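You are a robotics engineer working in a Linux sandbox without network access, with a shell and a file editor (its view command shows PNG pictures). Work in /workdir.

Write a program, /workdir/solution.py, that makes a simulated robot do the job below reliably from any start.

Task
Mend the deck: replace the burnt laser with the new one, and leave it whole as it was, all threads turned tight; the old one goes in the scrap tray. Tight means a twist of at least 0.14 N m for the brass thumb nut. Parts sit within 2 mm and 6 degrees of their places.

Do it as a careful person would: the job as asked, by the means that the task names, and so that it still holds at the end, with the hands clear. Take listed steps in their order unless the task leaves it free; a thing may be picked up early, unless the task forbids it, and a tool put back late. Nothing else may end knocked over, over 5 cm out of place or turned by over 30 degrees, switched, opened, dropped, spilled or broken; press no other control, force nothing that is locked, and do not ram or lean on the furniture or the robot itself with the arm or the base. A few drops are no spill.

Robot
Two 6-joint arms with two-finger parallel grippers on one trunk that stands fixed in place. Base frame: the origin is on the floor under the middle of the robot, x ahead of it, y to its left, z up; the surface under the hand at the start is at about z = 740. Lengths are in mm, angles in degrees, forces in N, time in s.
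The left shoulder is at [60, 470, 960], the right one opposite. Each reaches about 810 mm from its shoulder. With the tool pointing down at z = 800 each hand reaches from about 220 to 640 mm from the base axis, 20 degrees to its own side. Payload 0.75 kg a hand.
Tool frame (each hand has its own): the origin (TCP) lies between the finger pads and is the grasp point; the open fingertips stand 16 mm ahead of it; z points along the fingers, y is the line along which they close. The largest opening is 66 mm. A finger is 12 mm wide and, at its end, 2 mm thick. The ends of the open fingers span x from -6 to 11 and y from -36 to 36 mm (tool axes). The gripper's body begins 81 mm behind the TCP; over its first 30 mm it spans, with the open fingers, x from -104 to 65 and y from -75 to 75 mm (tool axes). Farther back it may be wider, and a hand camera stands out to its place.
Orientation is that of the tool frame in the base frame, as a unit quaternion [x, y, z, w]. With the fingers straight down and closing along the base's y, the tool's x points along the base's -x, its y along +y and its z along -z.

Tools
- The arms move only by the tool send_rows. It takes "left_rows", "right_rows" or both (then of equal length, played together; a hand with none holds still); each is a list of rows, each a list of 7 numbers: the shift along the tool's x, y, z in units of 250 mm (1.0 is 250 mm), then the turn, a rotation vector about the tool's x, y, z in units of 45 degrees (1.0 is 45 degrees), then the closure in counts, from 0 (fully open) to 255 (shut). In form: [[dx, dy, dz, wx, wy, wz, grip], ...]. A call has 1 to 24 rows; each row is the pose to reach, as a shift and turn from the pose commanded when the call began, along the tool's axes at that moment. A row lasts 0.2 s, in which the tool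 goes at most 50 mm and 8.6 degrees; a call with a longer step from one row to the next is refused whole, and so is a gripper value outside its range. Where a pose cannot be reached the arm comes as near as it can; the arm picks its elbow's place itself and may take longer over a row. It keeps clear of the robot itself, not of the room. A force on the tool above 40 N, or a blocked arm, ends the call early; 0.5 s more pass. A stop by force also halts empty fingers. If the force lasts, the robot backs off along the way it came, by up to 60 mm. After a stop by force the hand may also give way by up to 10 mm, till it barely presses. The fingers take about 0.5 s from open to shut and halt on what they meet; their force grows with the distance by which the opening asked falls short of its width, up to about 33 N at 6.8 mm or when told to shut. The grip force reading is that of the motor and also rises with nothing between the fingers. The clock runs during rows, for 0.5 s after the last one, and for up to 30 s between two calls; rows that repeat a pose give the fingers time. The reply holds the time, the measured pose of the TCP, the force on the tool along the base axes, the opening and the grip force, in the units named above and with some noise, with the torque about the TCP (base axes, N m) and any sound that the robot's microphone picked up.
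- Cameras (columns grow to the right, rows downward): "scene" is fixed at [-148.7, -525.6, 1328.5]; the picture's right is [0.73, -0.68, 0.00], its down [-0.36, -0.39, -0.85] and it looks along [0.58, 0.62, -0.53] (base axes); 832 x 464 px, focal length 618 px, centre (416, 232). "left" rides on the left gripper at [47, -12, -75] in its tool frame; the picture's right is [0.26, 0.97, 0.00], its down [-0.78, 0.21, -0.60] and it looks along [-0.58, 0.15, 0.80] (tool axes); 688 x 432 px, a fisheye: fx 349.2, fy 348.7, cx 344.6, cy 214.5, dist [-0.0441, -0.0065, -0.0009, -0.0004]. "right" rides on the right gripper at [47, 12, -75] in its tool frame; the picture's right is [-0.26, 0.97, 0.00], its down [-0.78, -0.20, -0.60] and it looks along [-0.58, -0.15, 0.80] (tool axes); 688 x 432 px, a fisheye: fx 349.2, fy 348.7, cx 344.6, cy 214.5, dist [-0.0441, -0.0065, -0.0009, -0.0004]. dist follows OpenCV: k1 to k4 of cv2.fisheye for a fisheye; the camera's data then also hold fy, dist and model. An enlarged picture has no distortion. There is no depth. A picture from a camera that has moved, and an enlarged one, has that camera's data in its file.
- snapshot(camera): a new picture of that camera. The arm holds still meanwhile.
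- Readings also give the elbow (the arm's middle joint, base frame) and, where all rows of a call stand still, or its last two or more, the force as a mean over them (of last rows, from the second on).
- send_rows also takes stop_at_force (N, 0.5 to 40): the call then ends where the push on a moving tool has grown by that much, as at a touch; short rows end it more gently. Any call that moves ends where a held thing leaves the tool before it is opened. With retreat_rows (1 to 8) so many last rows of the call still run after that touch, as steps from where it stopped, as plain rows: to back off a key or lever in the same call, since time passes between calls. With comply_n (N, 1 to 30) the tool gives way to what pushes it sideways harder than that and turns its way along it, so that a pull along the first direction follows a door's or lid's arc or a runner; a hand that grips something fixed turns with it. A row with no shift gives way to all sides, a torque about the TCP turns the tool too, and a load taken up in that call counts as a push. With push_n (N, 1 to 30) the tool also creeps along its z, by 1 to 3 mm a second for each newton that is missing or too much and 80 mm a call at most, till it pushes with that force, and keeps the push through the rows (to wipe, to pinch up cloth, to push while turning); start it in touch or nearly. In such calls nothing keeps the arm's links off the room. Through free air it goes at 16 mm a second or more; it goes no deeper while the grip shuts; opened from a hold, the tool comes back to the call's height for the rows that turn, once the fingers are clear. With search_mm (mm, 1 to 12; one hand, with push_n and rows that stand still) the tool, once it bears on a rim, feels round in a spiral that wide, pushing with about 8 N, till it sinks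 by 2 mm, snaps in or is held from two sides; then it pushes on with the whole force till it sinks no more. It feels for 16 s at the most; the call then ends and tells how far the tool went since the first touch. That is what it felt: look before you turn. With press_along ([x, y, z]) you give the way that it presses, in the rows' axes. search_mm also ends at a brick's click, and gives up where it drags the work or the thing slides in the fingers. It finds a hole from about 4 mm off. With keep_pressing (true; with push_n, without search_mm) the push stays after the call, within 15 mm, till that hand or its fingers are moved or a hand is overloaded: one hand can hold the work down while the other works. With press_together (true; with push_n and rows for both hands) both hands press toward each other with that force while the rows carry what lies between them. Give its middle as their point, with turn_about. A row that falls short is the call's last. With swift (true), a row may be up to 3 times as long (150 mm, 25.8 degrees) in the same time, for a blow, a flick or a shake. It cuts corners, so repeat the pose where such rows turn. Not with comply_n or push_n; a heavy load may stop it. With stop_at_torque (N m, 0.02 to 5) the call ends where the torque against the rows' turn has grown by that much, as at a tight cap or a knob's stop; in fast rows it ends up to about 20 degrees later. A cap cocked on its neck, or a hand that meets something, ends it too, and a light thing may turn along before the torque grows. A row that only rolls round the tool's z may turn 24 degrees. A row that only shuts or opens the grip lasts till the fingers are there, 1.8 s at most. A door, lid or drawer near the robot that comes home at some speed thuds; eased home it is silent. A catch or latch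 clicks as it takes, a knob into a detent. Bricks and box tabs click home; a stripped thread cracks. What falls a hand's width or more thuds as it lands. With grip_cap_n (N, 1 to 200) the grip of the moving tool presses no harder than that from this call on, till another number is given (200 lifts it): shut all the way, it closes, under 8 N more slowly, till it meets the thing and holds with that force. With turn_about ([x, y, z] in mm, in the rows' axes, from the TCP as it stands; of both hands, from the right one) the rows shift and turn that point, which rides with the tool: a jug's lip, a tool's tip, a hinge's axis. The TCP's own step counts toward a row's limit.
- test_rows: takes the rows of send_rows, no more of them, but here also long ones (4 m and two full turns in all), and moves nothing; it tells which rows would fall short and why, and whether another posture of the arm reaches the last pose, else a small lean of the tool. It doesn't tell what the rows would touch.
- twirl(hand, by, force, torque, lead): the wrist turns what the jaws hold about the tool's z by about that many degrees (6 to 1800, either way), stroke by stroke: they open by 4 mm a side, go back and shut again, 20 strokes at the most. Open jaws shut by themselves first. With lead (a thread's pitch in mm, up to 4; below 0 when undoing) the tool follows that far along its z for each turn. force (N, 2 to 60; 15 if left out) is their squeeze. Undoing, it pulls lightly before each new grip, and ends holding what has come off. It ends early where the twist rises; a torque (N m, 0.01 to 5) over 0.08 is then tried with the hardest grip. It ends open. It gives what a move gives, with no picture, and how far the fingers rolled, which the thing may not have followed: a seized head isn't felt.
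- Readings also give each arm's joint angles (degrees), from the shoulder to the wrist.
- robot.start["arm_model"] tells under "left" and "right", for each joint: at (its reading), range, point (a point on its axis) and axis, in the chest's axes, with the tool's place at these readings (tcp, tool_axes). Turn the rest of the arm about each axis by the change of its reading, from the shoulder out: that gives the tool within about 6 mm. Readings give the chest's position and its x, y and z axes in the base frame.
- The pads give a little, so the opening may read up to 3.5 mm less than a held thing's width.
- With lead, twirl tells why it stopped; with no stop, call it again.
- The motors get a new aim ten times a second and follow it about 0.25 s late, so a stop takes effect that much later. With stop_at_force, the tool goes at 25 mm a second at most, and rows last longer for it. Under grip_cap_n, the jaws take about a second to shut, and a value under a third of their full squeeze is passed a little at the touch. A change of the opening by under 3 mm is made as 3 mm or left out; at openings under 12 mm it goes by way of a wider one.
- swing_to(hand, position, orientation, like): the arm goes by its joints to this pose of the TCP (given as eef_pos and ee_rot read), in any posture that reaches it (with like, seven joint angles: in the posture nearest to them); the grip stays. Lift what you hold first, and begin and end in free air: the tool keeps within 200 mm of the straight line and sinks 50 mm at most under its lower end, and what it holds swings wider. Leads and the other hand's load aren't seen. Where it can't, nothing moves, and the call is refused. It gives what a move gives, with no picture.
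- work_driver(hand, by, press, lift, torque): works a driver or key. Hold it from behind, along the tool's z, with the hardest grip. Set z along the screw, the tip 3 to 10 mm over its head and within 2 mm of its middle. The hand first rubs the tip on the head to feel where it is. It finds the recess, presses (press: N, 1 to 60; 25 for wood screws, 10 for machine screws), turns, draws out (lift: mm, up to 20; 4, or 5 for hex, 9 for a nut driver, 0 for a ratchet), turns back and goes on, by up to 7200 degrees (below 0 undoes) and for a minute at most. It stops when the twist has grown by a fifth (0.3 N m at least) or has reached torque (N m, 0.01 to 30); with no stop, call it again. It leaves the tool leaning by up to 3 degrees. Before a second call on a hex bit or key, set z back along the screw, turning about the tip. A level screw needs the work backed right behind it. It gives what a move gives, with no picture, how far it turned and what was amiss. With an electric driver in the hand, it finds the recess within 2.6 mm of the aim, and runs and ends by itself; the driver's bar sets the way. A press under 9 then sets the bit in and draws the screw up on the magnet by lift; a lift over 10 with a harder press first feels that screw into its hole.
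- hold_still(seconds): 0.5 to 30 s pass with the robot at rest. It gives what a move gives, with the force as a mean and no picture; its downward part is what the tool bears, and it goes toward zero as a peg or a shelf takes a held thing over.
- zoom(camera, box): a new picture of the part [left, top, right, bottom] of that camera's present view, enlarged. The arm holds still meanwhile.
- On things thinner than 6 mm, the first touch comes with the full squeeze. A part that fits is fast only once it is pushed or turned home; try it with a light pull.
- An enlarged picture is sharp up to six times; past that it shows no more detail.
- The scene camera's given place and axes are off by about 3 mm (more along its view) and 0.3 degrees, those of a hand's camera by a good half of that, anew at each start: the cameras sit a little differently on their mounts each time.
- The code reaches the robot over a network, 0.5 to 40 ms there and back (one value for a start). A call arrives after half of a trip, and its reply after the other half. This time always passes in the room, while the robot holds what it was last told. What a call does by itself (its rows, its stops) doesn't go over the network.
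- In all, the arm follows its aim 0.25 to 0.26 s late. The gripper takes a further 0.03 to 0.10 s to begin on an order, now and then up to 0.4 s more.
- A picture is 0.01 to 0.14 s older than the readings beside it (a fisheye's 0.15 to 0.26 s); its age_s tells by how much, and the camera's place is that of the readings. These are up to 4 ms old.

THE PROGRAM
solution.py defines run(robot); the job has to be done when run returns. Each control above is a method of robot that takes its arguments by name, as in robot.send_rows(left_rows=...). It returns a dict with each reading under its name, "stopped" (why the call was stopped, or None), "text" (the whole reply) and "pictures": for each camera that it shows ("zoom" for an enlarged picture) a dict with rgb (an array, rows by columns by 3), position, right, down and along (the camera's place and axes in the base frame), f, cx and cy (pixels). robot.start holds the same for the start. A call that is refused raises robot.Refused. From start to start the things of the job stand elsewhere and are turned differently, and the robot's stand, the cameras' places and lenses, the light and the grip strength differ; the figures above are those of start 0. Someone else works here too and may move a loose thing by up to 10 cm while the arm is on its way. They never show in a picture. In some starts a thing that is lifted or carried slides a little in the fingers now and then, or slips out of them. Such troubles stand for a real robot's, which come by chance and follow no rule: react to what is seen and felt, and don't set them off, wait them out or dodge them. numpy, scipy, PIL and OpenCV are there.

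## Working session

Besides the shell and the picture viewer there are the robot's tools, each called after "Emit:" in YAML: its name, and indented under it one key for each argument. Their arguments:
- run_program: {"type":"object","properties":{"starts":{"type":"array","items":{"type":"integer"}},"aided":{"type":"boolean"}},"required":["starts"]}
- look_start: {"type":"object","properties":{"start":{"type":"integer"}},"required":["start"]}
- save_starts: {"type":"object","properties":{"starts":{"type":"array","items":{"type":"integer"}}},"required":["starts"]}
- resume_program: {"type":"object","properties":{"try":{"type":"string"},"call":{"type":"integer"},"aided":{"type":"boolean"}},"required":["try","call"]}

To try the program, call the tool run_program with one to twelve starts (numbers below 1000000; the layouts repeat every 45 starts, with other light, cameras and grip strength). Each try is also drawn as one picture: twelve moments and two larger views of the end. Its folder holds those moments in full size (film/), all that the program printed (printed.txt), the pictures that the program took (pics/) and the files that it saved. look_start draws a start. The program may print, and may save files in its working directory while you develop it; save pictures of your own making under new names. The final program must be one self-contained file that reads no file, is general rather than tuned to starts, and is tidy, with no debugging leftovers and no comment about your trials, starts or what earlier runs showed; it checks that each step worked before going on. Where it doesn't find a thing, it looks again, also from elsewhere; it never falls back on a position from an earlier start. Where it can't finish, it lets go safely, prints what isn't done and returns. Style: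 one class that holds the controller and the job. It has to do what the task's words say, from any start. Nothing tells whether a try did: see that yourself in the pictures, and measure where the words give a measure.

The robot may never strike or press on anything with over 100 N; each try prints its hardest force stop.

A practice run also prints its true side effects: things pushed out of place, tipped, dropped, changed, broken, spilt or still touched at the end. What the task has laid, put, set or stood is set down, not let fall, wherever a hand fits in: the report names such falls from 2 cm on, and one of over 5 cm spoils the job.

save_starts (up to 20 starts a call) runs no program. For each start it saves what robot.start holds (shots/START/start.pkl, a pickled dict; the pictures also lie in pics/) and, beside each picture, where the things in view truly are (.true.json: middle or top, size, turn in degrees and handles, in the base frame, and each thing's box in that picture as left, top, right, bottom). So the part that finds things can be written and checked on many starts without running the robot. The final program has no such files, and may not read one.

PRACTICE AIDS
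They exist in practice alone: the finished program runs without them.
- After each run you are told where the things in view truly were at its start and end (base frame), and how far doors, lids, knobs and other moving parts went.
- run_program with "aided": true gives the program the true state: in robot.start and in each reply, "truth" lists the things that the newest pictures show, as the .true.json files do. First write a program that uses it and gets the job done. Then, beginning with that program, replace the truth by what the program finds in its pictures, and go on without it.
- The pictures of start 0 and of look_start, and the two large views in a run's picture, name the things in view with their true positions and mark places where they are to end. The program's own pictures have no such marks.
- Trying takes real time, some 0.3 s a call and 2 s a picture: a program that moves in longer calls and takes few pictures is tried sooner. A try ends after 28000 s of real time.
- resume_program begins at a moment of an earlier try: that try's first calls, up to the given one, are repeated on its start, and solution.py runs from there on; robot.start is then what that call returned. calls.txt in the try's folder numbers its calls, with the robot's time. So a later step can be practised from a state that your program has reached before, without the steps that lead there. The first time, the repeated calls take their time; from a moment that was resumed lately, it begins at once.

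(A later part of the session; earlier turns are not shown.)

View /workdir/pics/m.png

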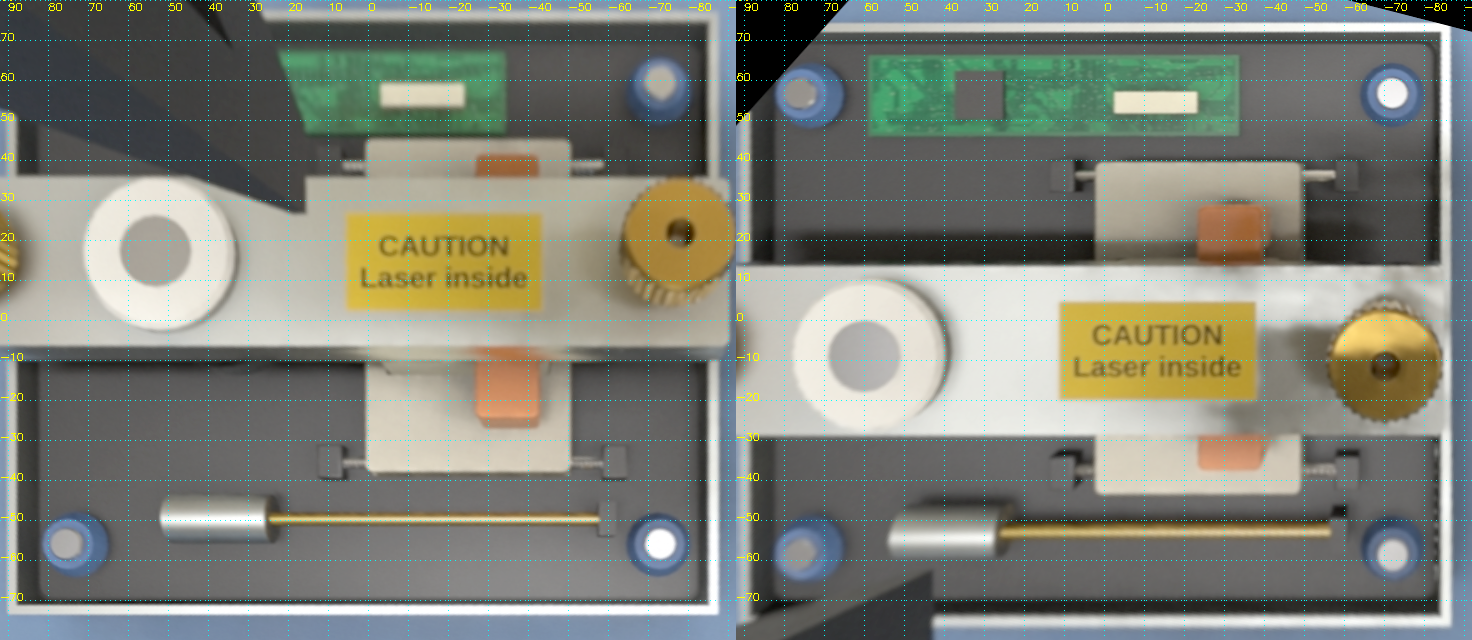

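```bash
cd /workdir && ls -la . dev runs | head -100 && cat dev/core.py
```

```text
.:
total 60
drwxr-xr-x  7 agent agent  4096 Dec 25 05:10 .
drwxr-xr-x 22 root  root   4096 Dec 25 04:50 ..
drwxr-xr-x  2 agent agent  4096 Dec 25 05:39 dev
-rw-r--r--  1 agent agent   511 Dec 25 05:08 mont.py
drwxr-xr-x  2 agent agent  4096 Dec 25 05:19 pics
drwxr-xr-x 17 agent agent  4096 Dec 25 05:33 runs
drwxr-xr-x 49 agent agent  4096 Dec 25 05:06 shots
-rw-r--r--  1 agent agent 20809 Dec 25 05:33 solution.py
drwxr-xr-x  3 agent agent  4096 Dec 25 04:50 start0
-rw-r--r--  1 agent agent   566 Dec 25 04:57 summ.py

dev:
total 111108
drwxr-xr-x 2 agent agent      4096 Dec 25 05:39 .
drwxr-xr-x 7 agent agent      4096 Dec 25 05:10 ..
-rw-r--r-- 1 agent agent       331 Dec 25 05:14 a2.py
-rw-r--r-- 1 agent agent       934 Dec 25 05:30 a5.py
-rw-r--r-- 1 agent agent      2096 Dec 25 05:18 ba1.py
-rw-r--r-- 1 agent agent     32197 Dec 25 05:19 ba2.pkl
-rw-r--r-- 1 agent agent      1820 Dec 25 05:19 ba2.py
-rw-r--r-- 1 agent agent      4376 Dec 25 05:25 ba3.py
-rw-r--r-- 1 agent agent      2219 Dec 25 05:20 base.py
-rw-r--r-- 1 agent agent     17523 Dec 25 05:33 core.py
-rw-r--r-- 1 agent agent      2240 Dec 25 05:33 dbg.py
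-rw-r--r-- 1 agent agent 113632628 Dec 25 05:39 deckviews.pkl
-rw-r--r-- 1 agent agent      1155 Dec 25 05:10 e2.py
-rw-r--r-- 1 agent agent       586 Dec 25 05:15 e3.py
-rw-r--r-- 1 agent agent       910 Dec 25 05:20 e4.py
-rw-r--r-- 1 agent agent       516 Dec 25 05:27 e5.py
-rw-r--r-- 1 agent agent      1046 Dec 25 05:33 e6.py
-rw-r--r-- 1 agent agent      3168 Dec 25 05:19 fit.py
-rw-r--r-- 1 agent agent      1285 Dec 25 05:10 kin.py
-rw-r--r-- 1 agent agent      1829 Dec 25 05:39 lab.py
-rw-r--r-- 1 agent agent      1313 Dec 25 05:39 prep1.py
-rw-r--r-- 1 agent agent       846 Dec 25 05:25 t.py
-rw-r--r-- 1 agent agent      1469 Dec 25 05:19 vis.py

runs:
total 68
drwxr-xr-x 17 agent agent 4096 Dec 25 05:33 .
drwxr-xr-x  7 agent agent 4096 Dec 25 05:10 ..
drwxr-xr-x  3 agent agent 4096 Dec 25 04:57 002_start1
drwxr-xr-x  4 agent agent 4096 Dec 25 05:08 005_start0
drwxr-xr-x  4 agent agent 4096 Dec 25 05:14 006_start0
drwxr-xr-x  4 agent agent 4096 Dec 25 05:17 007_start0
drwxr-xr-x  4 agent agent 4096 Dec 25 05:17 007_start1
drwxr-xr-x  4 agent agent 4096 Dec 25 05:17 007_start45
drwxr-xr-x  4 agent agent 4096 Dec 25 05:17 007_start5
drwxr-xr-x  4 agent agent 4096 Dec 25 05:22 008_start0
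drwxr-xr-x  4 agent agent 4096 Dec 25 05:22 008_start10
drwxr-xr-x  4 agent agent 4096 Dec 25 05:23 008_start12
drwxr-xr-x  4 agent agent 4096 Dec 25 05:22 008_start2
drwxr-xr-x  4 agent agent 4096 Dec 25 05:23 008_start25
drwxr-xr-x  4 agent agent 4096 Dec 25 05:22 008_start5
drwxr-xr-x  4 agent agent 4096 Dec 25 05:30 009_start0
drwxr-xr-x  4 agent agent 4096 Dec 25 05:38 010_start0
import cv2
import numpy as np
from scipy.spatial.transform import Rotation

HANDS = ("left", "right")
DOWN = np.diag([-1.0, 1.0, -1.0])
LIGHT, DARK, RED, WARM, GREEN = (.33, .34, .33), (0, -.3, -.7), (1, 0, 0), (.7, .3, -1), (-1, 1, 0)


def turn(axis, degrees):
    return Rotation.from_rotvec(np.asarray(axis, float) * degrees, degrees=True).as_matrix()


def yaw(degrees):
    return turn((0, 0, 1), degrees)


def pitch(degrees):
    return turn((0, 1, 0), degrees)


def frame(position=(0, 0, 0), rotation=np.eye(3)):
    pose = np.eye(4)
    pose[:3, :3], pose[:3, 3] = rotation, position
    return pose


def apply(pose, points):
    return np.asarray(points, float) @ pose[:3, :3].T + pose[:3, 3]


def rotvec(rotation):
    return Rotation.from_matrix(rotation).as_rotvec(degrees=True)


def blend(a, b, share):
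    return frame(a[:3, 3] + share * (b[:3, 3] - a[:3, 3]),
                 a[:3, :3] @ turn(rotvec(a[:3, :3].T @ b[:3, :3]), share))


def raised(pose, height):
    return frame((0, 0, height)) @ pose


inv, norm = np.linalg.inv, np.linalg.norm


def line(a, b, outward, contrast, step=2.0):
    a, b = np.array(a, float), np.array(b, float)
    count = max(2, int(norm(b - a) / step))
    points = a + (b - a) * ((np.arange(count) + .5) / count)[:, None]
    return np.hstack([points, np.tile(np.r_[(b - a) / norm(b - a), outward, contrast], (count, 1))])


def box(x0, x1, y0, y1, z, contrast, step=2.0, cut=0.0):
    return np.vstack([line((x0, y0 + cut, z), (x0, y1 - cut, z), (-1, 0, 0), contrast, step),
                      line((x1, y0 + cut, z), (x1, y1 - cut, z), (1, 0, 0), contrast, step),
                      line((x0 + cut, y0, z), (x1 - cut, y0, z), (0, -1, 0), contrast, step),
                      line((x0 + cut, y1, z), (x1 - cut, y1, z), (0, 1, 0), contrast, step)])


def ring(x, y, z, radius, contrast, count=24):
    angle = np.arange(count) * 2 * np.pi / count
    outward = np.c_[np.cos(angle), np.sin(angle), 0 * angle]
    tangent = np.c_[-outward[:, 1], outward[:, 0], 0 * angle]
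    return np.hstack([outward * radius + [x, y, z], tangent, outward, np.tile(contrast, (count, 1))])


def less(contrast):
    return tuple(-c for c in contrast)


def finger_edges(opening):
    edges = []
    for side in (-1, 1):
        y = side * (opening / 2 - .14)
        near, far, outer = np.array([[8.47, y, 14.67], [-1.28, y, 14.67], [8.47, y + side * 2.41, 14.67]])
        back, flank = np.array([-.35, side * .1, -1]), np.array([.2, side * .43, -1])
        edges += [line(near, far, (0, -side, 0), DARK, .6), line(far + back, far + 16 * back, (0, -side, 0), DARK, .8),
                  line(outer + flank, outer + 12 * flank, (1, 0, 1), DARK, .6)]
    return np.vstack(edges)


CHASSIS = np.vstack([box(-73, 73, -86, 86, 22, RED, 3), box(-71, 71, -84, 84, 22, less(LIGHT), 3)]
                    + [ring(56 * a, 72 * b, 21.2, 4, RED) for a in (-1, 1) for b in (-1, 1)])
TOPS = np.vstack([box(-10, 10, -43.5, -4.5, 53, WARM), ring(0, 32, 58.5, 7, less(LIGHT))])


class Core:
    def __init__(self, robot):
        self.robot, self.state = robot, robot.start
        self.sign = {"left": np.array([-1, 1, 1, -1, 1, -1.]), "right": np.ones(6)}
        self.shoulder = {"left": np.array([60, 470, 960.]), "right": np.array([60, -470, 960.])}
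        self.aim = {h: None for h in HANDS}
        self.grip = {h: 0 for h in HANDS}
        self.mount = {h: frame((47.1, s * 12.5, -75.9), Rotation.from_matrix(np.array(
            [[-.2577 * s, .9662, 0], [-.7755, -.2068 * s, -.5965], [-.5768, -.1526 * s, .8025]]).T).as_matrix())
            for h, s in (("left", -1), ("right", 1))}
        self.lens = {h: dict(f=349.2, fy=348.7, cx=344.6, cy=214.5, dist=[-0.0441, -0.0065, -0.0009, -0.0004]) for h in HANDS}
        for h in HANDS:
            if h in robot.start["pictures"]:
                self.lens[h] = robot.start["pictures"][h]
        self.offset = {h: np.eye(4) for h in HANDS}
        self.play = {h: np.array([[-.05, .3, -.3, -.25, -.25, -.15], [.15, 3., .4, .25, .35, .2]]) for h in HANDS}
        self.deck = None

    # ---- kinematics
    def forward(self, hand, q):
        rotation = yaw(q[0])
        point = self.shoulder[hand] + rotation @ pitch(q[1]) @ [60, 0, 300]
        rotation = rotation @ pitch(q[1] + q[2])
        point = point + 300 * rotation[:, 2]
        rotation = rotation @ yaw(q[3]) @ pitch(q[4]) @ yaw(q[5])
        return frame(point + 199.7 * rotation[:, 2], rotation)

    def inverse(self, hand, pose):
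        upper, fore, crank = np.hypot(300, 60), 300.0, np.arctan2(60, 300)
        x, y, z = pose[:3, 3] - 199.7 * pose[:3, 2] - self.shoulder[hand]
        bend = np.arccos(np.clip((x * x + y * y + z * z - upper ** 2 - fore ** 2) / (2 * upper * fore), -1, 1))
        lift = np.arctan2(np.hypot(x, y), z) - np.arctan2(fore * np.sin(bend), upper + fore * np.cos(bend))
        q = np.degrees([np.arctan2(y, x), lift - crank, bend + crank])
        rest = (yaw(q[0]) @ pitch(q[1] + q[2])).T @ pose[:3, :3]
        return np.r_[q, np.degrees([np.arctan2(rest[1, 2], rest[0, 2]), np.arccos(rest[2, 2]),
                                    np.arctan2(rest[2, 1], -rest[2, 0])])]

    def reading(self, hand):
        return frame(self.state[hand + "_eef_pos"], Rotation.from_quat(self.state[hand + "_ee_rot"]).as_matrix())

    def heading(self, hand, pose):
        x, y = pose[:2, 3] - self.shoulder[hand][:2]
        return yaw(np.degrees(np.arctan2(y, x)))

    def corrected(self, hand, pose, offset):
        heading = self.heading(hand, pose)
        return frame(pose[:3, 3] + heading @ offset[:3, 3], heading @ offset[:3, :3] @ heading.T @ pose[:3, :3])

    def tool(self, hand):
        return self.corrected(hand, self.reading(hand), self.offset[hand])

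    def as_read(self, hand, pose):
        guess = pose
        for _ in range(3):
            heading, offset = self.heading(hand, guess), self.offset[hand]
            guess = frame(pose[:3, 3] - heading @ offset[:3, 3], heading @ offset[:3, :3].T @ heading.T @ pose[:3, :3])
        return guess

    def learn_offset(self, hand, true):
        read = self.reading(hand)
        heading = self.heading(hand, read)
        self.offset[hand] = frame(heading.T @ (true[:3, 3] - read[:3, 3]), heading.T @ true[:3, :3] @ read[:3, :3].T @ heading)

    def joints(self, hand):
        return self.inverse(hand, self.reading(hand))

    # ---- motion
    def call(self, name, **arguments):
        self.state = getattr(self.robot, name)(**arguments)
        return self.state

    def anchor(self, hand):
        q = self.joints(hand) - self.play[hand].mean(0)
        q[2] = max(q[2], 17)
        pose = self.forward(hand, q)
        self.call("swing_to", hand=hand, position=pose[:3, 3].tolist(),
                  orientation=Rotation.from_matrix(pose[:3, :3]).as_quat().tolist(), like=self.state[hand + "_joint angles"])
        self.aim[hand] = q

    def send(self, hand, aims, **options):
        """Plays joint aims, one per row."""
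        if self.aim[hand] is None:
            self.anchor(hand)
        path, last = [], self.aim[hand]
        for q in aims:
            q = np.array(q, float)
            q[2] = max(q[2], 15)
            step = inv(self.forward(hand, last)) @ self.forward(hand, q)
            count = int(max(norm(step[:3, 3]) / 42, norm(rotvec(step[:3, :3])) / 7.8)) + 1
            path += [last + (q - last) * k / count for k in range(1, count + 1)]
            last = q
        for first in range(0, len(path), 24):
            origin = inv(self.forward(hand, self.aim[hand]))
            steps = [origin @ self.forward(hand, q) for q in path[first:first + 24]]
            rows = [[*(s[:3, 3] / 250), *(rotvec(s[:3, :3]) / 45), self.grip[hand]] for s in steps]
            self.call("send_rows", **{hand + "_rows": np.array(rows).tolist()}, **options)
            if self.state["stopped"] or {"push_n", "comply_n"} & set(options):
                self.aim[hand] = None
                return False
            self.aim[hand] = path[first:first + 24][-1]
        return True

    def lead(self, hand, wanted, change, least):
        """The aim that brings each joint to its wanted angle despite its friction."""
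        low, high = self.play[hand]
        idle = np.clip(wanted - self.aim[hand], low + .3 * (high - low), high - .3 * (high - low))
        return wanted - np.where(change > least, low, np.where(change < -least, high, idle))

    def glide(self, hand, goal, step=25.0, **options):
        if self.aim[hand] is None:
            self.anchor(hand)
        start, goal = self.reading(hand), self.as_read(hand, goal)
        first, last = self.inverse(hand, start), self.inverse(hand, goal)
        count = int(max(norm(goal[:3, 3] - start[:3, 3]) / step, norm((last - first)[3:]) / 7.5)) + 1
        aims, before = [], first
        for k in range(1, count + 1):
            q = self.inverse(hand, blend(start, goal, k / count))
            if abs(last[5] - first[5]) > 60:
                q = self.inverse(hand, frame(blend(start, goal, k / count)[:3, 3], self.forward(hand, first + (last - first) * k / count)[:3, :3]))
            aims.append(self.lead(hand, q, q - before, .15 / count))
            before = q
        return self.send(hand, aims, **options)

    def jacobian(self, hand, q, point):
        pose = self.forward(hand, q)
        columns = []
        for nudge in np.eye(6) * .01:
            moved = self.forward(hand, q + nudge)
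            columns.append(np.r_[apply(moved, point) - apply(pose, point), rotvec(moved[:3, :3] @ pose[:3, :3].T)] / .01)
        return np.array(columns).T

    def miss(self, hand, goal, point):
        tool = self.tool(hand)
        return np.r_[apply(goal, point) - apply(tool, point), rotvec(goal[:3, :3] @ tool[:3, :3].T)]

    def settle(self, hand, goal, across=.6, height=1.0, angle=1.0, point=(0, 0, 10), tries=8):
        if self.aim[hand] is None:
            self.anchor(hand)
        scale = 1 / np.array([across, across, height, angle, angle, angle])
        least = np.array([.02, .05, .25, .25, .22, .25])
        extra = np.zeros(6)
        for attempt in range(tries + 1):
            miss = self.miss(hand, goal, point) * scale
            if max(norm(miss[:2]), abs(miss[2]), norm(miss[3:])) <= 1 or attempt == tries:
                break
            q = self.joints(hand)
            slope = self.jacobian(hand, q, point) * scale[:, None]
            best = None
            for frozen in range(16):
                free = np.array([1, 1] + [frozen >> k & 1 for k in range(4)], bool)
                change = np.zeros(6)
                part = slope[:, free]
                change[free] = np.linalg.solve(part.T @ part + .02 * np.eye(free.sum()), part.T @ miss)
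                jumps = np.where(free, np.maximum(.38 - np.abs(change), .12), 0) * [0, 0, 1, 1, 1, 1]
                cost = norm(miss - slope @ change) ** 2 + norm(slope * jumps) ** 2
                if best is None or cost < best[0]:
                    best = cost, change
            change = best[1]
            moving = np.abs(change) > np.array([.02, .04, .01, .01, .01, .01])
            way = np.sign(change) * moving
            aim = self.lead(hand, q + change * moving, way, .5) + np.where(extra * way > 0, extra, 0)
            self.send(hand, [aim])
            moved = self.joints(hand) - q
            stuck = moving & (moved * way < .4 * np.abs(change))
            extra = np.where(stuck, np.where(extra * way > 0, extra, 0) + way * np.array([.06, .3, .12, .12, .12, .1]), 0)
            for j in np.flatnonzero(moving & ~stuck & (np.abs(moved) > .08)):
                edge = self.play[hand][int(way[j] < 0)]
                edge[j] += (.6 if j < 2 else .15) * (q[j] + moved[j] - aim[j] - edge[j])
        self.trace("settle", hand, attempt, self.miss(hand, goal, point))
        return attempt < tries

    def jaws(self, hand, opening, **options):
        self.grip[hand] = float(np.clip(255 * (1 - opening / 66), 0, 255))
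        if self.aim[hand] is None:
            self.anchor(hand)
        self.send(hand, [self.lead(hand, self.joints(hand), np.zeros(6), 1)], **options)
        return self.state[hand + "_gripper_width"]

    def trace(self, *a):
        print("%6.1f" % self.state["time"], *[np.round(v, 2) if isinstance(v, (np.ndarray, float)) else v for v in a])

    # ---- vision
    def zoom(self, hand, points, margin=10):
        """An enlarged picture of these points, given in the tool frame."""
        lens, local = self.lens[hand], apply(inv(self.mount[hand]), points)
        radius = np.maximum(norm(local[:, :2], axis=1), 1e-6)
        angle = np.minimum(np.arctan2(radius, local[:, 2]), .85)
        angle = angle * (1 + sum(k * angle ** (2 * i + 2) for i, k in enumerate(lens["dist"])))
        pixels = local[:, :2] * (angle / radius)[:, None] * [lens["f"], lens["fy"]] + [lens["cx"], lens["cy"]]
        low = np.clip(pixels.min(0) - margin, [100, 0], [500, 340])
        high = np.clip(pixels.max(0) + margin, low + 80, [590, 432])
        view = dict(self.robot.zoom(camera=hand, box=[int(v) for v in (*low, *high)])["pictures"]["zoom"])
        view["smooth"] = cv2.GaussianBlur(view["rgb"].astype(np.float32), (0, 0), .7)
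        view["hidden"] = np.zeros(view["rgb"].shape[:2], np.uint8)
        view["hand"], view["pose"] = hand, self.tool(hand) @ self.mount[hand]
        half = self.state[hand + "_gripper_width"] / 2
        for side in (-1, 1):
            hull = [(x, side * (half + y), z) for x, y, z in ((9.5, -.7, 15.5), (-2.3, -.7, 15.5), (9.5, 3, 15.5),
                    (20, -.7, -40), (-22, -.7, -40), (20, 28, -40), (-22, 28, -40))]
            self.hide(view, apply(inv(self.mount[hand]), hull))
        return view

    def hide(self, view, corners):
        outline = cv2.convexHull(np.clip(self.project(view, corners), -3e4, 3e4).astype(np.int32))
        cv2.fillConvexPoly(view["hidden"], outline, 1)

    @staticmethod
    def project(view, points):
        return points[..., :2] / np.maximum(points[..., 2:], 1) * view["f"] + [view["cx"] - .5, view["cy"] - .5]

    def match_edges(self, view, model, pose, spread):
        points = apply(pose, model[:, :3])
        pixels = self.project(view, points)
        along = self.project(view, points + .1 * model[:, 3:6] @ pose[:3, :3].T) - pixels
        outward = self.project(view, points + .1 * model[:, 6:9] @ pose[:3, :3].T) - pixels
        normal = np.c_[-along[:, 1], along[:, 0]] / (norm(along, axis=1, keepdims=True) + 1e-9)
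        normal *= np.sign((outward * normal).sum(1))[:, None]
        size = np.array(view["hidden"].shape[::-1])
        column, row = np.clip(pixels, 0, size - 1).astype(int).T
        seen = (points[:, 2] > 20) & ((pixels > 3) & (pixels < size - 4)).all(1) & (view["hidden"][row, column] == 0)
        reach = int(2.5 * spread + 3)
        steps = np.arange(-reach, reach + 1.0)
        grid = (pixels[:, None] + steps[:, None] * normal[:, None]).astype(np.float32)
        colours = cv2.remap(view["smooth"], grid[..., 0], grid[..., 1], cv2.INTER_LINEAR, borderMode=cv2.BORDER_REPLICATE)
        profile = (colours * model[:, None, 9:12]).sum(2)
        fall = (profile[:, :-2] - profile[:, 2:]) / 2
        before, peak, after = fall[:, :-2], fall[:, 1:-1], fall[:, 2:]
        strength = np.where((peak >= before) & (peak > after) & (peak > 1.2), peak / (colours.mean(2)[:, 2:-2] + 25), 0)
        shift = steps[2:-2] + np.clip(.5 * (before - after) / np.minimum(before - 2 * peak + after, -1e-6), -.5, .5)
        quality = strength / (strength + .05) * np.exp(-.5 * (shift / spread) ** 2)
        best = np.arange(len(model)), quality.argmax(1)
        return points, normal, shift[best], quality[best] * seen, seen

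    def fit(self, view, model, pose, slack, doubt):
        """pose: model to camera; slack in px; doubt: sd of shift (mm) and turn (deg) in model axes."""
        centre = model[:, :3].mean(0)
        stiffness = np.diag(1 / (np.array(doubt, float) * [1, 1, 1, *[np.pi / 180] * 3]) ** 2)
        total = np.zeros(6)
        for spread in [*np.geomspace(slack, 1.2, 2 + int(2.5 * np.log(slack))), 1.2]:
            points, normal, shift, quality, _ = self.match_edges(view, model, pose, spread)
            depth = np.maximum(points[:, 2:], 1)
            pull = np.c_[normal, -(normal * points[:, :2]).sum(1, keepdims=True) / depth] * view["f"] / depth @ pose[:3, :3]
            slope = np.hstack([pull, np.cross(model[:, :3] - centre, pull)])
            change = np.zeros(6)
            for _ in range(3):
                weight = quality / (1 + ((shift - slope @ change) / (.5 * spread)) ** 2) / 8
                change = np.linalg.solve(slope.T @ (slope * weight[:, None]) + stiffness,
                                         slope.T @ (weight * shift) - stiffness @ total)
            total += change
            rotation = Rotation.from_rotvec(change[3:]).as_matrix()
            pose = pose @ frame(change[:3] + centre - rotation @ centre, rotation)
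        *_, quality, seen = self.match_edges(view, model, pose, 1.5)
        return pose, quality.sum() / max(seen.sum(), 30)

    def calibrate(self, hand):
        edges = finger_edges(self.state[hand + "_gripper_width"])
        view = self.zoom(hand, edges[:, :3], 14)
        view["hidden"][:] = 0
        pose, score = self.fit(view, edges, inv(self.mount[hand]), 25, (4, 4, 4, .01, .01, .01))
        self.trace("calib", hand, score, inv(pose)[:3, 3] - self.mount[hand][:3, 3])
        self.mount[hand] = inv(pose)
        return score
```

```bash
cd /workdir && cat dev/dbg.py dev/e6.py dev/lab.py; cat summ.py; cat mont.py
```

```text
import pickle
np.set_printoptions(precision=2, suppress=True, linewidth=200)
class Dev(Core):
    views = []
    def zoom(s, hand, points, margin=10):
        v = Core.zoom(s, hand, points, margin)
        s.views.append(dict({k: v[k] for k in v if k not in ('smooth',)}, tool=s.tool(hand), mount=s.mount[hand].copy(), read=s.reading(hand), t=s.state['time'], width=s.state[hand+'_gripper_width'], truth=s.state.get('truth')))
        return v
    def save(s):
        pickle.dump((s.views, {k: getattr(s, k) for k in ('aim', 'grip', 'mount', 'offset', 'play', 'deck')}), open('log.pkl', 'wb'))
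    def load(s, run):
        for k, v in pickle.load(open(f'/workdir/runs/{run}/log.pkl', 'rb'))[1].items(): setattr(s, k, v)
    def tell(s, tag, h):
        r = s.state
        print('%6.1f' % r['time'], tag, 'tool', s.tool(h)[:3, 3], 'q', s.joints(h), 'F', r[h+'_ft_force'], 'T', r[h+'_torque'], 'w', r[h+'_gripper_width'], r[h+'_grasp_force'], r['stopped'])
        extra = [l for l in r['text'].split('\n') if not l.startswith(('time', 'left_', 'right_', 'chest', 'left joints', 'right joints'))]
        if extra: print('      ', extra)
    def truth(s, *names):
        r = s.robot.snapshot(camera='scene')
        out = [t for t in r['truth'] if 'centre' in t and any(n in t['name'] for n in names)]
        print('   truth', [(t['name'][:9], t['centre'], t['yaw'], t['tilt']) for t in out])
        return out
    def look_deck(s, h, model=CHASSIS, wide=False):
        v = s.zoom(h, apply(inv(s.tool(h)) @ s.deck, CHASSIS[:, :3]), 25 if wide else 8)
        rng = np.random.default_rng(0); best = None
        for k in range(100 if wide else 1):
            E = frame(rng.normal(0, 3, 3), turn(rng.normal(0, 2, 3), 1)) if k else np.eye(4)
            T, sc = s.fit(v, model, inv(s.tool(h) @ E @ s.mount[h]) @ s.deck, 20 if wide else 7, (30, 30, 30, 8, 8, 8) if wide else (3, 3, 3, 1, 1, 1))
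            if best is None or sc > best[1]: best = T, sc
            if sc > .55: break
        true = s.deck @ inv(best[0]) @ inv(s.mount[h]); old = s.tool(h)
        s.trace('look', h, k, best[1], true[:3, 3] - old[:3, 3], rotvec(true[:3, :3] @ old[:3, :3].T))
        s.learn_offset(h, true); s.views[-1]['tool'] = true
        return v
def run(robot):
    d=Dev(robot)
    try:
        D=np.array(d.truth('drive deck')[0]['centre']); D[2]=748; d.deck=frame(D)
        at=lambda x,y,z,a=0: d.deck@frame((x,y,z),yaw(a)@DOWN)
        d.glide('left',frame((280,300,1000),DOWN))
        h='right'
        d.glide(h,at(-100,-150,130)); d.calibrate(h)
        d.glide(h,at(0,-30,160)); d.look_deck(h,np.vstack([CHASSIS,TOPS]),True)
        d.glide(h,at(0,-70,95,45)); d.jaws(h,36); d.look_deck(h)
        d.settle(h,at(0,-70,90,45)); d.look_deck(h)
        d.glide(h,at(0,-70,72,45),step=6); d.tell('down',h)
        d.settle(h,at(0,-70,71,45)); d.look_deck(h); d.settle(h,at(0,-70,71,45)); d.tell('down',h)
        d.zoom(h,[(-20,-20,10),(20,20,10),(20,-20,10),(-20,20,10)])
        for k in range(4):
            d.call('twirl',hand=h,by=-720,force=20,torque=0.5,lead=-1.0); d.aim[h]=None; d.tell('twirl',h); d.truth('nut','deck','bridge')
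            d.zoom(h,[(-20,-20,10),(20,20,10),(20,-20,10),(-20,20,10)])
            if d.state[h+'_gripper_width']<23: break
    finally: d.save()
import sys; sys.path.insert(0,'/workdir/dev')
import pickle, os
from core import *
from PIL import Image
np.set_printoptions(precision=2,suppress=True,linewidth=200)
class FakeRobot: start={'pictures':{}}
C=Core(FakeRobot)
def prep(v):
    v['smooth']=cv2.GaussianBlur(v['rgb'].astype(np.float32),(0,0),.7)
    if 'hidden' not in v: v['hidden']=np.zeros(v['rgb'].shape[:2],np.uint8)
    return v
def ortho(v,T,z,x0,x1,y0,y1,res,step=10):
    """T: model->camera"""
    xs=np.arange(x1,x0,-res); ys=np.arange(y1,y0,-res)
    X,Y=np.meshgrid(xs,ys,indexing='ij'); uv=C.project(v,apply(T,np.dstack([X,Y,np.full_like(X,z,float)]))).astype(np.float32)
    img=cv2.remap(v['rgb'],uv[...,0],uv[...,1],cv2.INTER_LINEAR); img=(255*(img/255.)**.7).astype(np.uint8)
    if step:
      for x in np.arange(np.floor(x1/step)*step,x0+res,-step):
        r=int(round((x1-x)/res)); img[r,::5]=(0,255,255); cv2.putText(img,str(int(x)),(0,r),0,0.35,(255,255,0))
      for y in np.arange(np.floor(y1/step)*step,y0+res,-step):
        r=int(round((y1-y)/res)); img[::5,r]=(0,255,255); cv2.putText(img,str(int(y)),(r,10),0,0.35,(255,255,0))
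    return img
def overlay(v,model,T,img=None):
    img=(255*(v['rgb']/255.)**.7).astype(np.uint8) if img is None else img
    P,n,sh,q,seen=C.match_edges(v,model,T,1.5)
    for p,k,o in zip(C.project(v,P),q,seen):
        if o: cv2.circle(img,(int(p[0]*8),int(p[1]*8)),9,(0,255,0) if k>.25 else (255,0,255),-1,cv2.LINE_AA,3)
    return img
def sheet(ims,cols,scale=1,name='pics/m.png'):
    h=max(i.shape[0] for i in ims); w=max(i.shape[1] for i in ims); W=np.zeros((h*((len(ims)+cols-1)//cols),w*cols,3),np.uint8)
    for k,i in enumerate(ims): W[k//cols*h:k//cols*h+i.shape[0],k%cols*w:k%cols*w+i.shape[1]]=i
    Image.fromarray(cv2.resize(W,None,fx=scale,fy=scale,interpolation=cv2.INTER_AREA)).save(name)
import json,sys,pickle,glob
import numpy as np
for s in map(int,sys.argv[1:]):
    T={}
    for c in ('scene','left','right'):
        for t in json.load(open(f'shots/{s}/pics/000_{c}.true.json'))['things']:
            if 'centre' in t: T[(t['name'],tuple(t['centre']))]=t
    d=pickle.load(open(f'shots/{s}/start.pkl','rb'))
    print(s,d['left_eef_pos'],d['right_eef_pos'],d['chest position'],d['pictures']['scene']['position'])
    print('   ',' | '.join(f"{k[0][:9]} {int(k[1][0])},{int(k[1][1])},{int(k[1][2])} y{int(t['yaw'])}" for k,t in sorted(T.items())))
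import sys
from PIL import Image, ImageDraw
out,cols=sys.argv[1],int(sys.argv[2]); sc=float(sys.argv[3]); fs=sys.argv[4:]
ims=[Image.open(f).convert('RGB') for f in fs]
ims=[i.resize((int(i.width*sc),int(i.height*sc)),Image.LANCZOS) for i in ims]
w=max(i.width for i in ims);h=max(i.height for i in ims)
W=Image.new('RGB',(w*cols,h*((len(ims)+cols-1)//cols)))
for k,i in enumerate(ims):
    ImageDraw.Draw(i).text((3,3),fs[k].split('/')[-1],fill=(255,255,0))
    W.paste(i,((k%cols)*w,(k//cols)*h))
W.save(out)
```

View /workdir/start0/pics/000_scene.png

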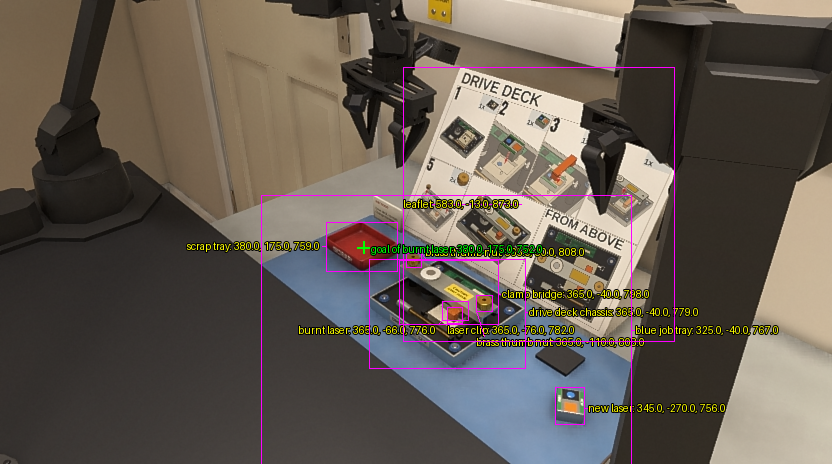

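```bash
cd /workdir && ls runs/010_start0 runs/010_start0/pics && cat runs/010_start0/printed.txt | cut -c1-400 && cat runs/010_start0/calls.txt | cut -c1-150; cat dev/prep1.py; cat shots/0/pics/000_scene.true.json | head -c 3000
```

```text
runs/010_start0:
calls.txt
film
film.png
log.pkl
pics
printed.txt
solution.py

runs/010_start0/pics:
000_left.json
000_left.png
000_right.json
000_right.png
000_scene.json
000_scene.png
001_scene.json
001_scene.png
007_zoom.json
007_zoom.png
009_zoom.json
009_zoom.png
013_zoom.json
013_zoom.png
016_zoom.json
016_zoom.png
027_zoom.json
027_zoom.png
038_zoom.json
038_zoom.png
041_scene.json
041_scene.png
042_zoom.json
042_zoom.png
   truth [('drive dec', [365.0, -40.0, 779.0], -90.0, 0)]
   6.5 calib right 0.86 [ 1.89  2.   -2.46]
   8.4 look right 99 0.43 [  9.61 -15.05   1.1 ] [ 0.01  8.11 -2.65]
  13.9 look right 0 0.28 [0.37 0.17 2.45] [-0.32 -0.24  0.39]
  15.6 settle right 2 [-0.39 -0.24  0.66  0.24  0.21  0.1 ]
  15.6 look right 0 0.27 [1.01 0.13 0.17] [ 0.48 -0.14  0.23]
  16.8 down tool [ 365.16 -111.19  822.81] q [54.51 31.88 91.76 -8.31 52.01 12.73] F [-0.2, -0.8, 14.7] T [-0.01, 0.43, 0.04] w 36.0 0.5 None
  22.6 settle right 8 [-1.15 -0.26 -2.91 -0.28  0.45 -0.02]
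  22.6 look right 0 0.44 [-1.8  -0.06 -0.63] [-1.06  0.1  -1.08]
  28.6 settle right 8 [ 0.01 -0.3  -1.88  0.21 -0.33 -0.24]
  28.6 down tool [ 365.05 -109.66  820.88] q [54.07 32.19 91.44 -7.18 51.61  9.9 ] F [-11.6, -12.8, 22.1] T [0.41, 0.11, 0.08] w 35.8 0.1 None
  69.1 twirl tool [ 364.95 -114.72  828.98] q [  54.34   32.18   89.61   -8.55   56.22 -175.28] F [5.9, 2.3, 1.5] T [0.17, 0.22, -0.01] w 20.6 19.0 the arm has no room for the strokes
       ['fingers rolled: -163.0', 'strokes: 5', 'stopped: the arm has no room for the strokes']
   truth [('clamp bri', [361.0, -44.0, 798.0], -93.0, 0), ('brass thu', [364.0, 26.0, 808.0], -93.0, 0), ('brass thu', [357.0, -114.0, 809.0], 67.0, 0), ('drive dec', [361.0, -44.0, 779.0], -93.0, 0)]
1 0.1 s snapshot
2 0.8 s swing_to
3 3.4 s send_rows
4 4.1 s swing_to
5 6.5 s send_rows
6 6.5 s zoom
7 8.4 s send_rows
8 8.5 s zoom
9 13.2 s send_rows
10 13.9 s send_rows
11 13.9 s zoom
12 14.7 s send_rows
13 15.6 s send_rows
14 15.6 s zoom
15 16.8 s send_rows
16 17.5 s send_rows
17 18.2 s send_rows
18 19.0 s send_rows
19 19.7 s send_rows
20 20.4 s send_rows
21 21.2 s send_rows
22 21.9 s send_rows
23 22.6 s send_rows
24 22.7 s zoom
25 23.4 s send_rows
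26 24.2 s send_rows
27 24.9 s send_rows
28 25.6 s send_rows
29 26.4 s send_rows
30 27.1 s send_rows
31 27.8 s send_rows
32 28.6 s send_rows
33 28.6 s zoom
34 69.1 s twirl
35 69.1 s snapshot
36 69.1 s zoom
from lab import *
import fit as F, vis as V, kin
M=np.vstack([CHASSIS,TOPS]+[ring(0,y,67,3,less(WARM)) for y in(-70,70)]); rng=np.random.default_rng(0); out=[]
for st in (0,2,5,10,12,25):
    log,sh=pickle.load(open(f'/workdir/runs/008_start{st}/log.pkl','rb'))
    D=[t for t in sh[0]['truth'] if t['name'].startswith('drive')][0]['centre']; TD=frame((D[0],D[1],748))
    for c in sh:
        if c['tag']!='roll': continue
        h=c['hand']; p,R=kin.pose(c['reading'],h); Tt=frame(p,R); K=C.mount[h]; best=None
        for j in range(150):
            E=V.upd(np.eye(4),np.r_[rng.normal(0,3,3),rng.normal(0,.03,3)])
            T,sc,info=F.fit(c,M,inv(Tt@E@K)@TD,sig=(20,14,10,7,5,3.5,2.5,1.5,1,1))
            if best is None or sc>best[1]: best=T,sc
            if sc>.47: break
        v=prep({k:c[k] for k in('rgb','f','cx','cy','hand')}); v['pose']=Tt@K; v['deck']=TD; v['T']=best[0]; v['start']=st
        for side in (-1,1):
            hull=[(x,side*(33+y),z) for x,y,z in ((9.5,-.7,15.5),(-2.3,-.7,15.5),(9.5,3,15.5),(20,-.7,-40),(-22,-.7,-40),(20,28,-40),(-22,28,-40))]
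            C.hide(v,apply(inv(K),hull))
        del v['smooth']; out.append(v)
pickle.dump(out,open('/workdir/dev/deckviews.pkl','wb'))
ims=[ortho(out[i],out[i]['T'],z,-80,80,-92,92,.25) for i,z in((10,16),(14,16))]
sheet(ims,2)
{"time_s": 0.0, "things": [{"name": "new laser", "centre": [345.0, -270.0, 756.0], "size": [38.0, 32.0, 17.0], "yaw": -145.0, "tilt": 0, "foot_top_z": [748.0, 765.0], "box": [555, 387, 584, 424]}, {"name": "clamp bridge", "centre": [365.0, -40.0, 798.0], "size": [164.0, 34.0, 16.0], "yaw": -90.0, "tilt": 0, "foot_top_z": [790.0, 806.0], "box": [399, 260, 498, 324]}, {"name": "laser clip", "centre": [365.0, -76.0, 782.0], "size": [14.0, 58.0, 13.0], "yaw": -90.0, "tilt": 0, "foot_top_z": [775.0, 788.0], "box": [447, 307, 462, 323]}, {"name": "brass thumb nut", "centre": [365.0, 30.0, 808.0], "size": [22.0, 22.0, 14.0], "yaw": -90.0, "tilt": 0, "foot_top_z": [801.0, 815.0], "box": [406, 253, 421, 267]}, {"name": "brass thumb nut", "centre": [365.0, -110.0, 808.0], "size": [22.0, 22.0, 14.0], "yaw": -90.0, "tilt": 0, "foot_top_z": [801.0, 815.0], "box": [476, 295, 492, 311]}, {"name": "burnt laser", "centre": [365.0, -66.0, 776.0], "size": [38.0, 32.0, 17.0], "yaw": -90.0, "tilt": 0, "foot_top_z": [768.0, 785.0], "box": [442, 301, 468, 320]}, {"name": "scrap tray", "top": [380.0, 175.0, 752.0], "size": [90.0, 70.0], "yaw": -90.0}, {"name": "drive deck chassis", "centre": [365.0, -40.0, 779.0], "size": [172.0, 146.0, 62.0], "yaw": -90.0, "tilt": 0, "foot_top_z": [748.0, 810.0], "box": [369, 259, 525, 368]}, {"name": "scrap tray", "centre": [380.0, 175.0, 759.0], "size": [100.0, 80.0, 22.0], "yaw": -90.0, "tilt": 0, "foot_top_z": [748.0, 770.0], "box": [326, 222, 397, 271]}, {"name": "blue job tray", "centre": [325.0, -40.0, 767.0], "size": [600.0, 300.0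, 54.0], "yaw": -90.0, "tilt": 0, "foot_top_z": [740.0, 794.0], "box": [261, 195, 631, 464]}, {"name": "leaflet", "centre": [583.0, -13.0, 873.0], "size": [420.0, 193.0, 265.0], "yaw": -89.0, "tilt": 0, "foot_top_z": [740.0, 1005.0], "box": [403, 67, 674, 341]}]}
```

```bash
cd /workdir && python3 mont.py pics/m.png 3 0.75 runs/010_start0/pics/009_zoom.png runs/010_start0/pics/013_zoom.png runs/010_start0/pics/016_zoom.png runs/010_start0/pics/027_zoom.png runs/010_start0/pics/038_zoom.png runs/010_start0/pics/042_zoom.png
```

```text
(no output)
```

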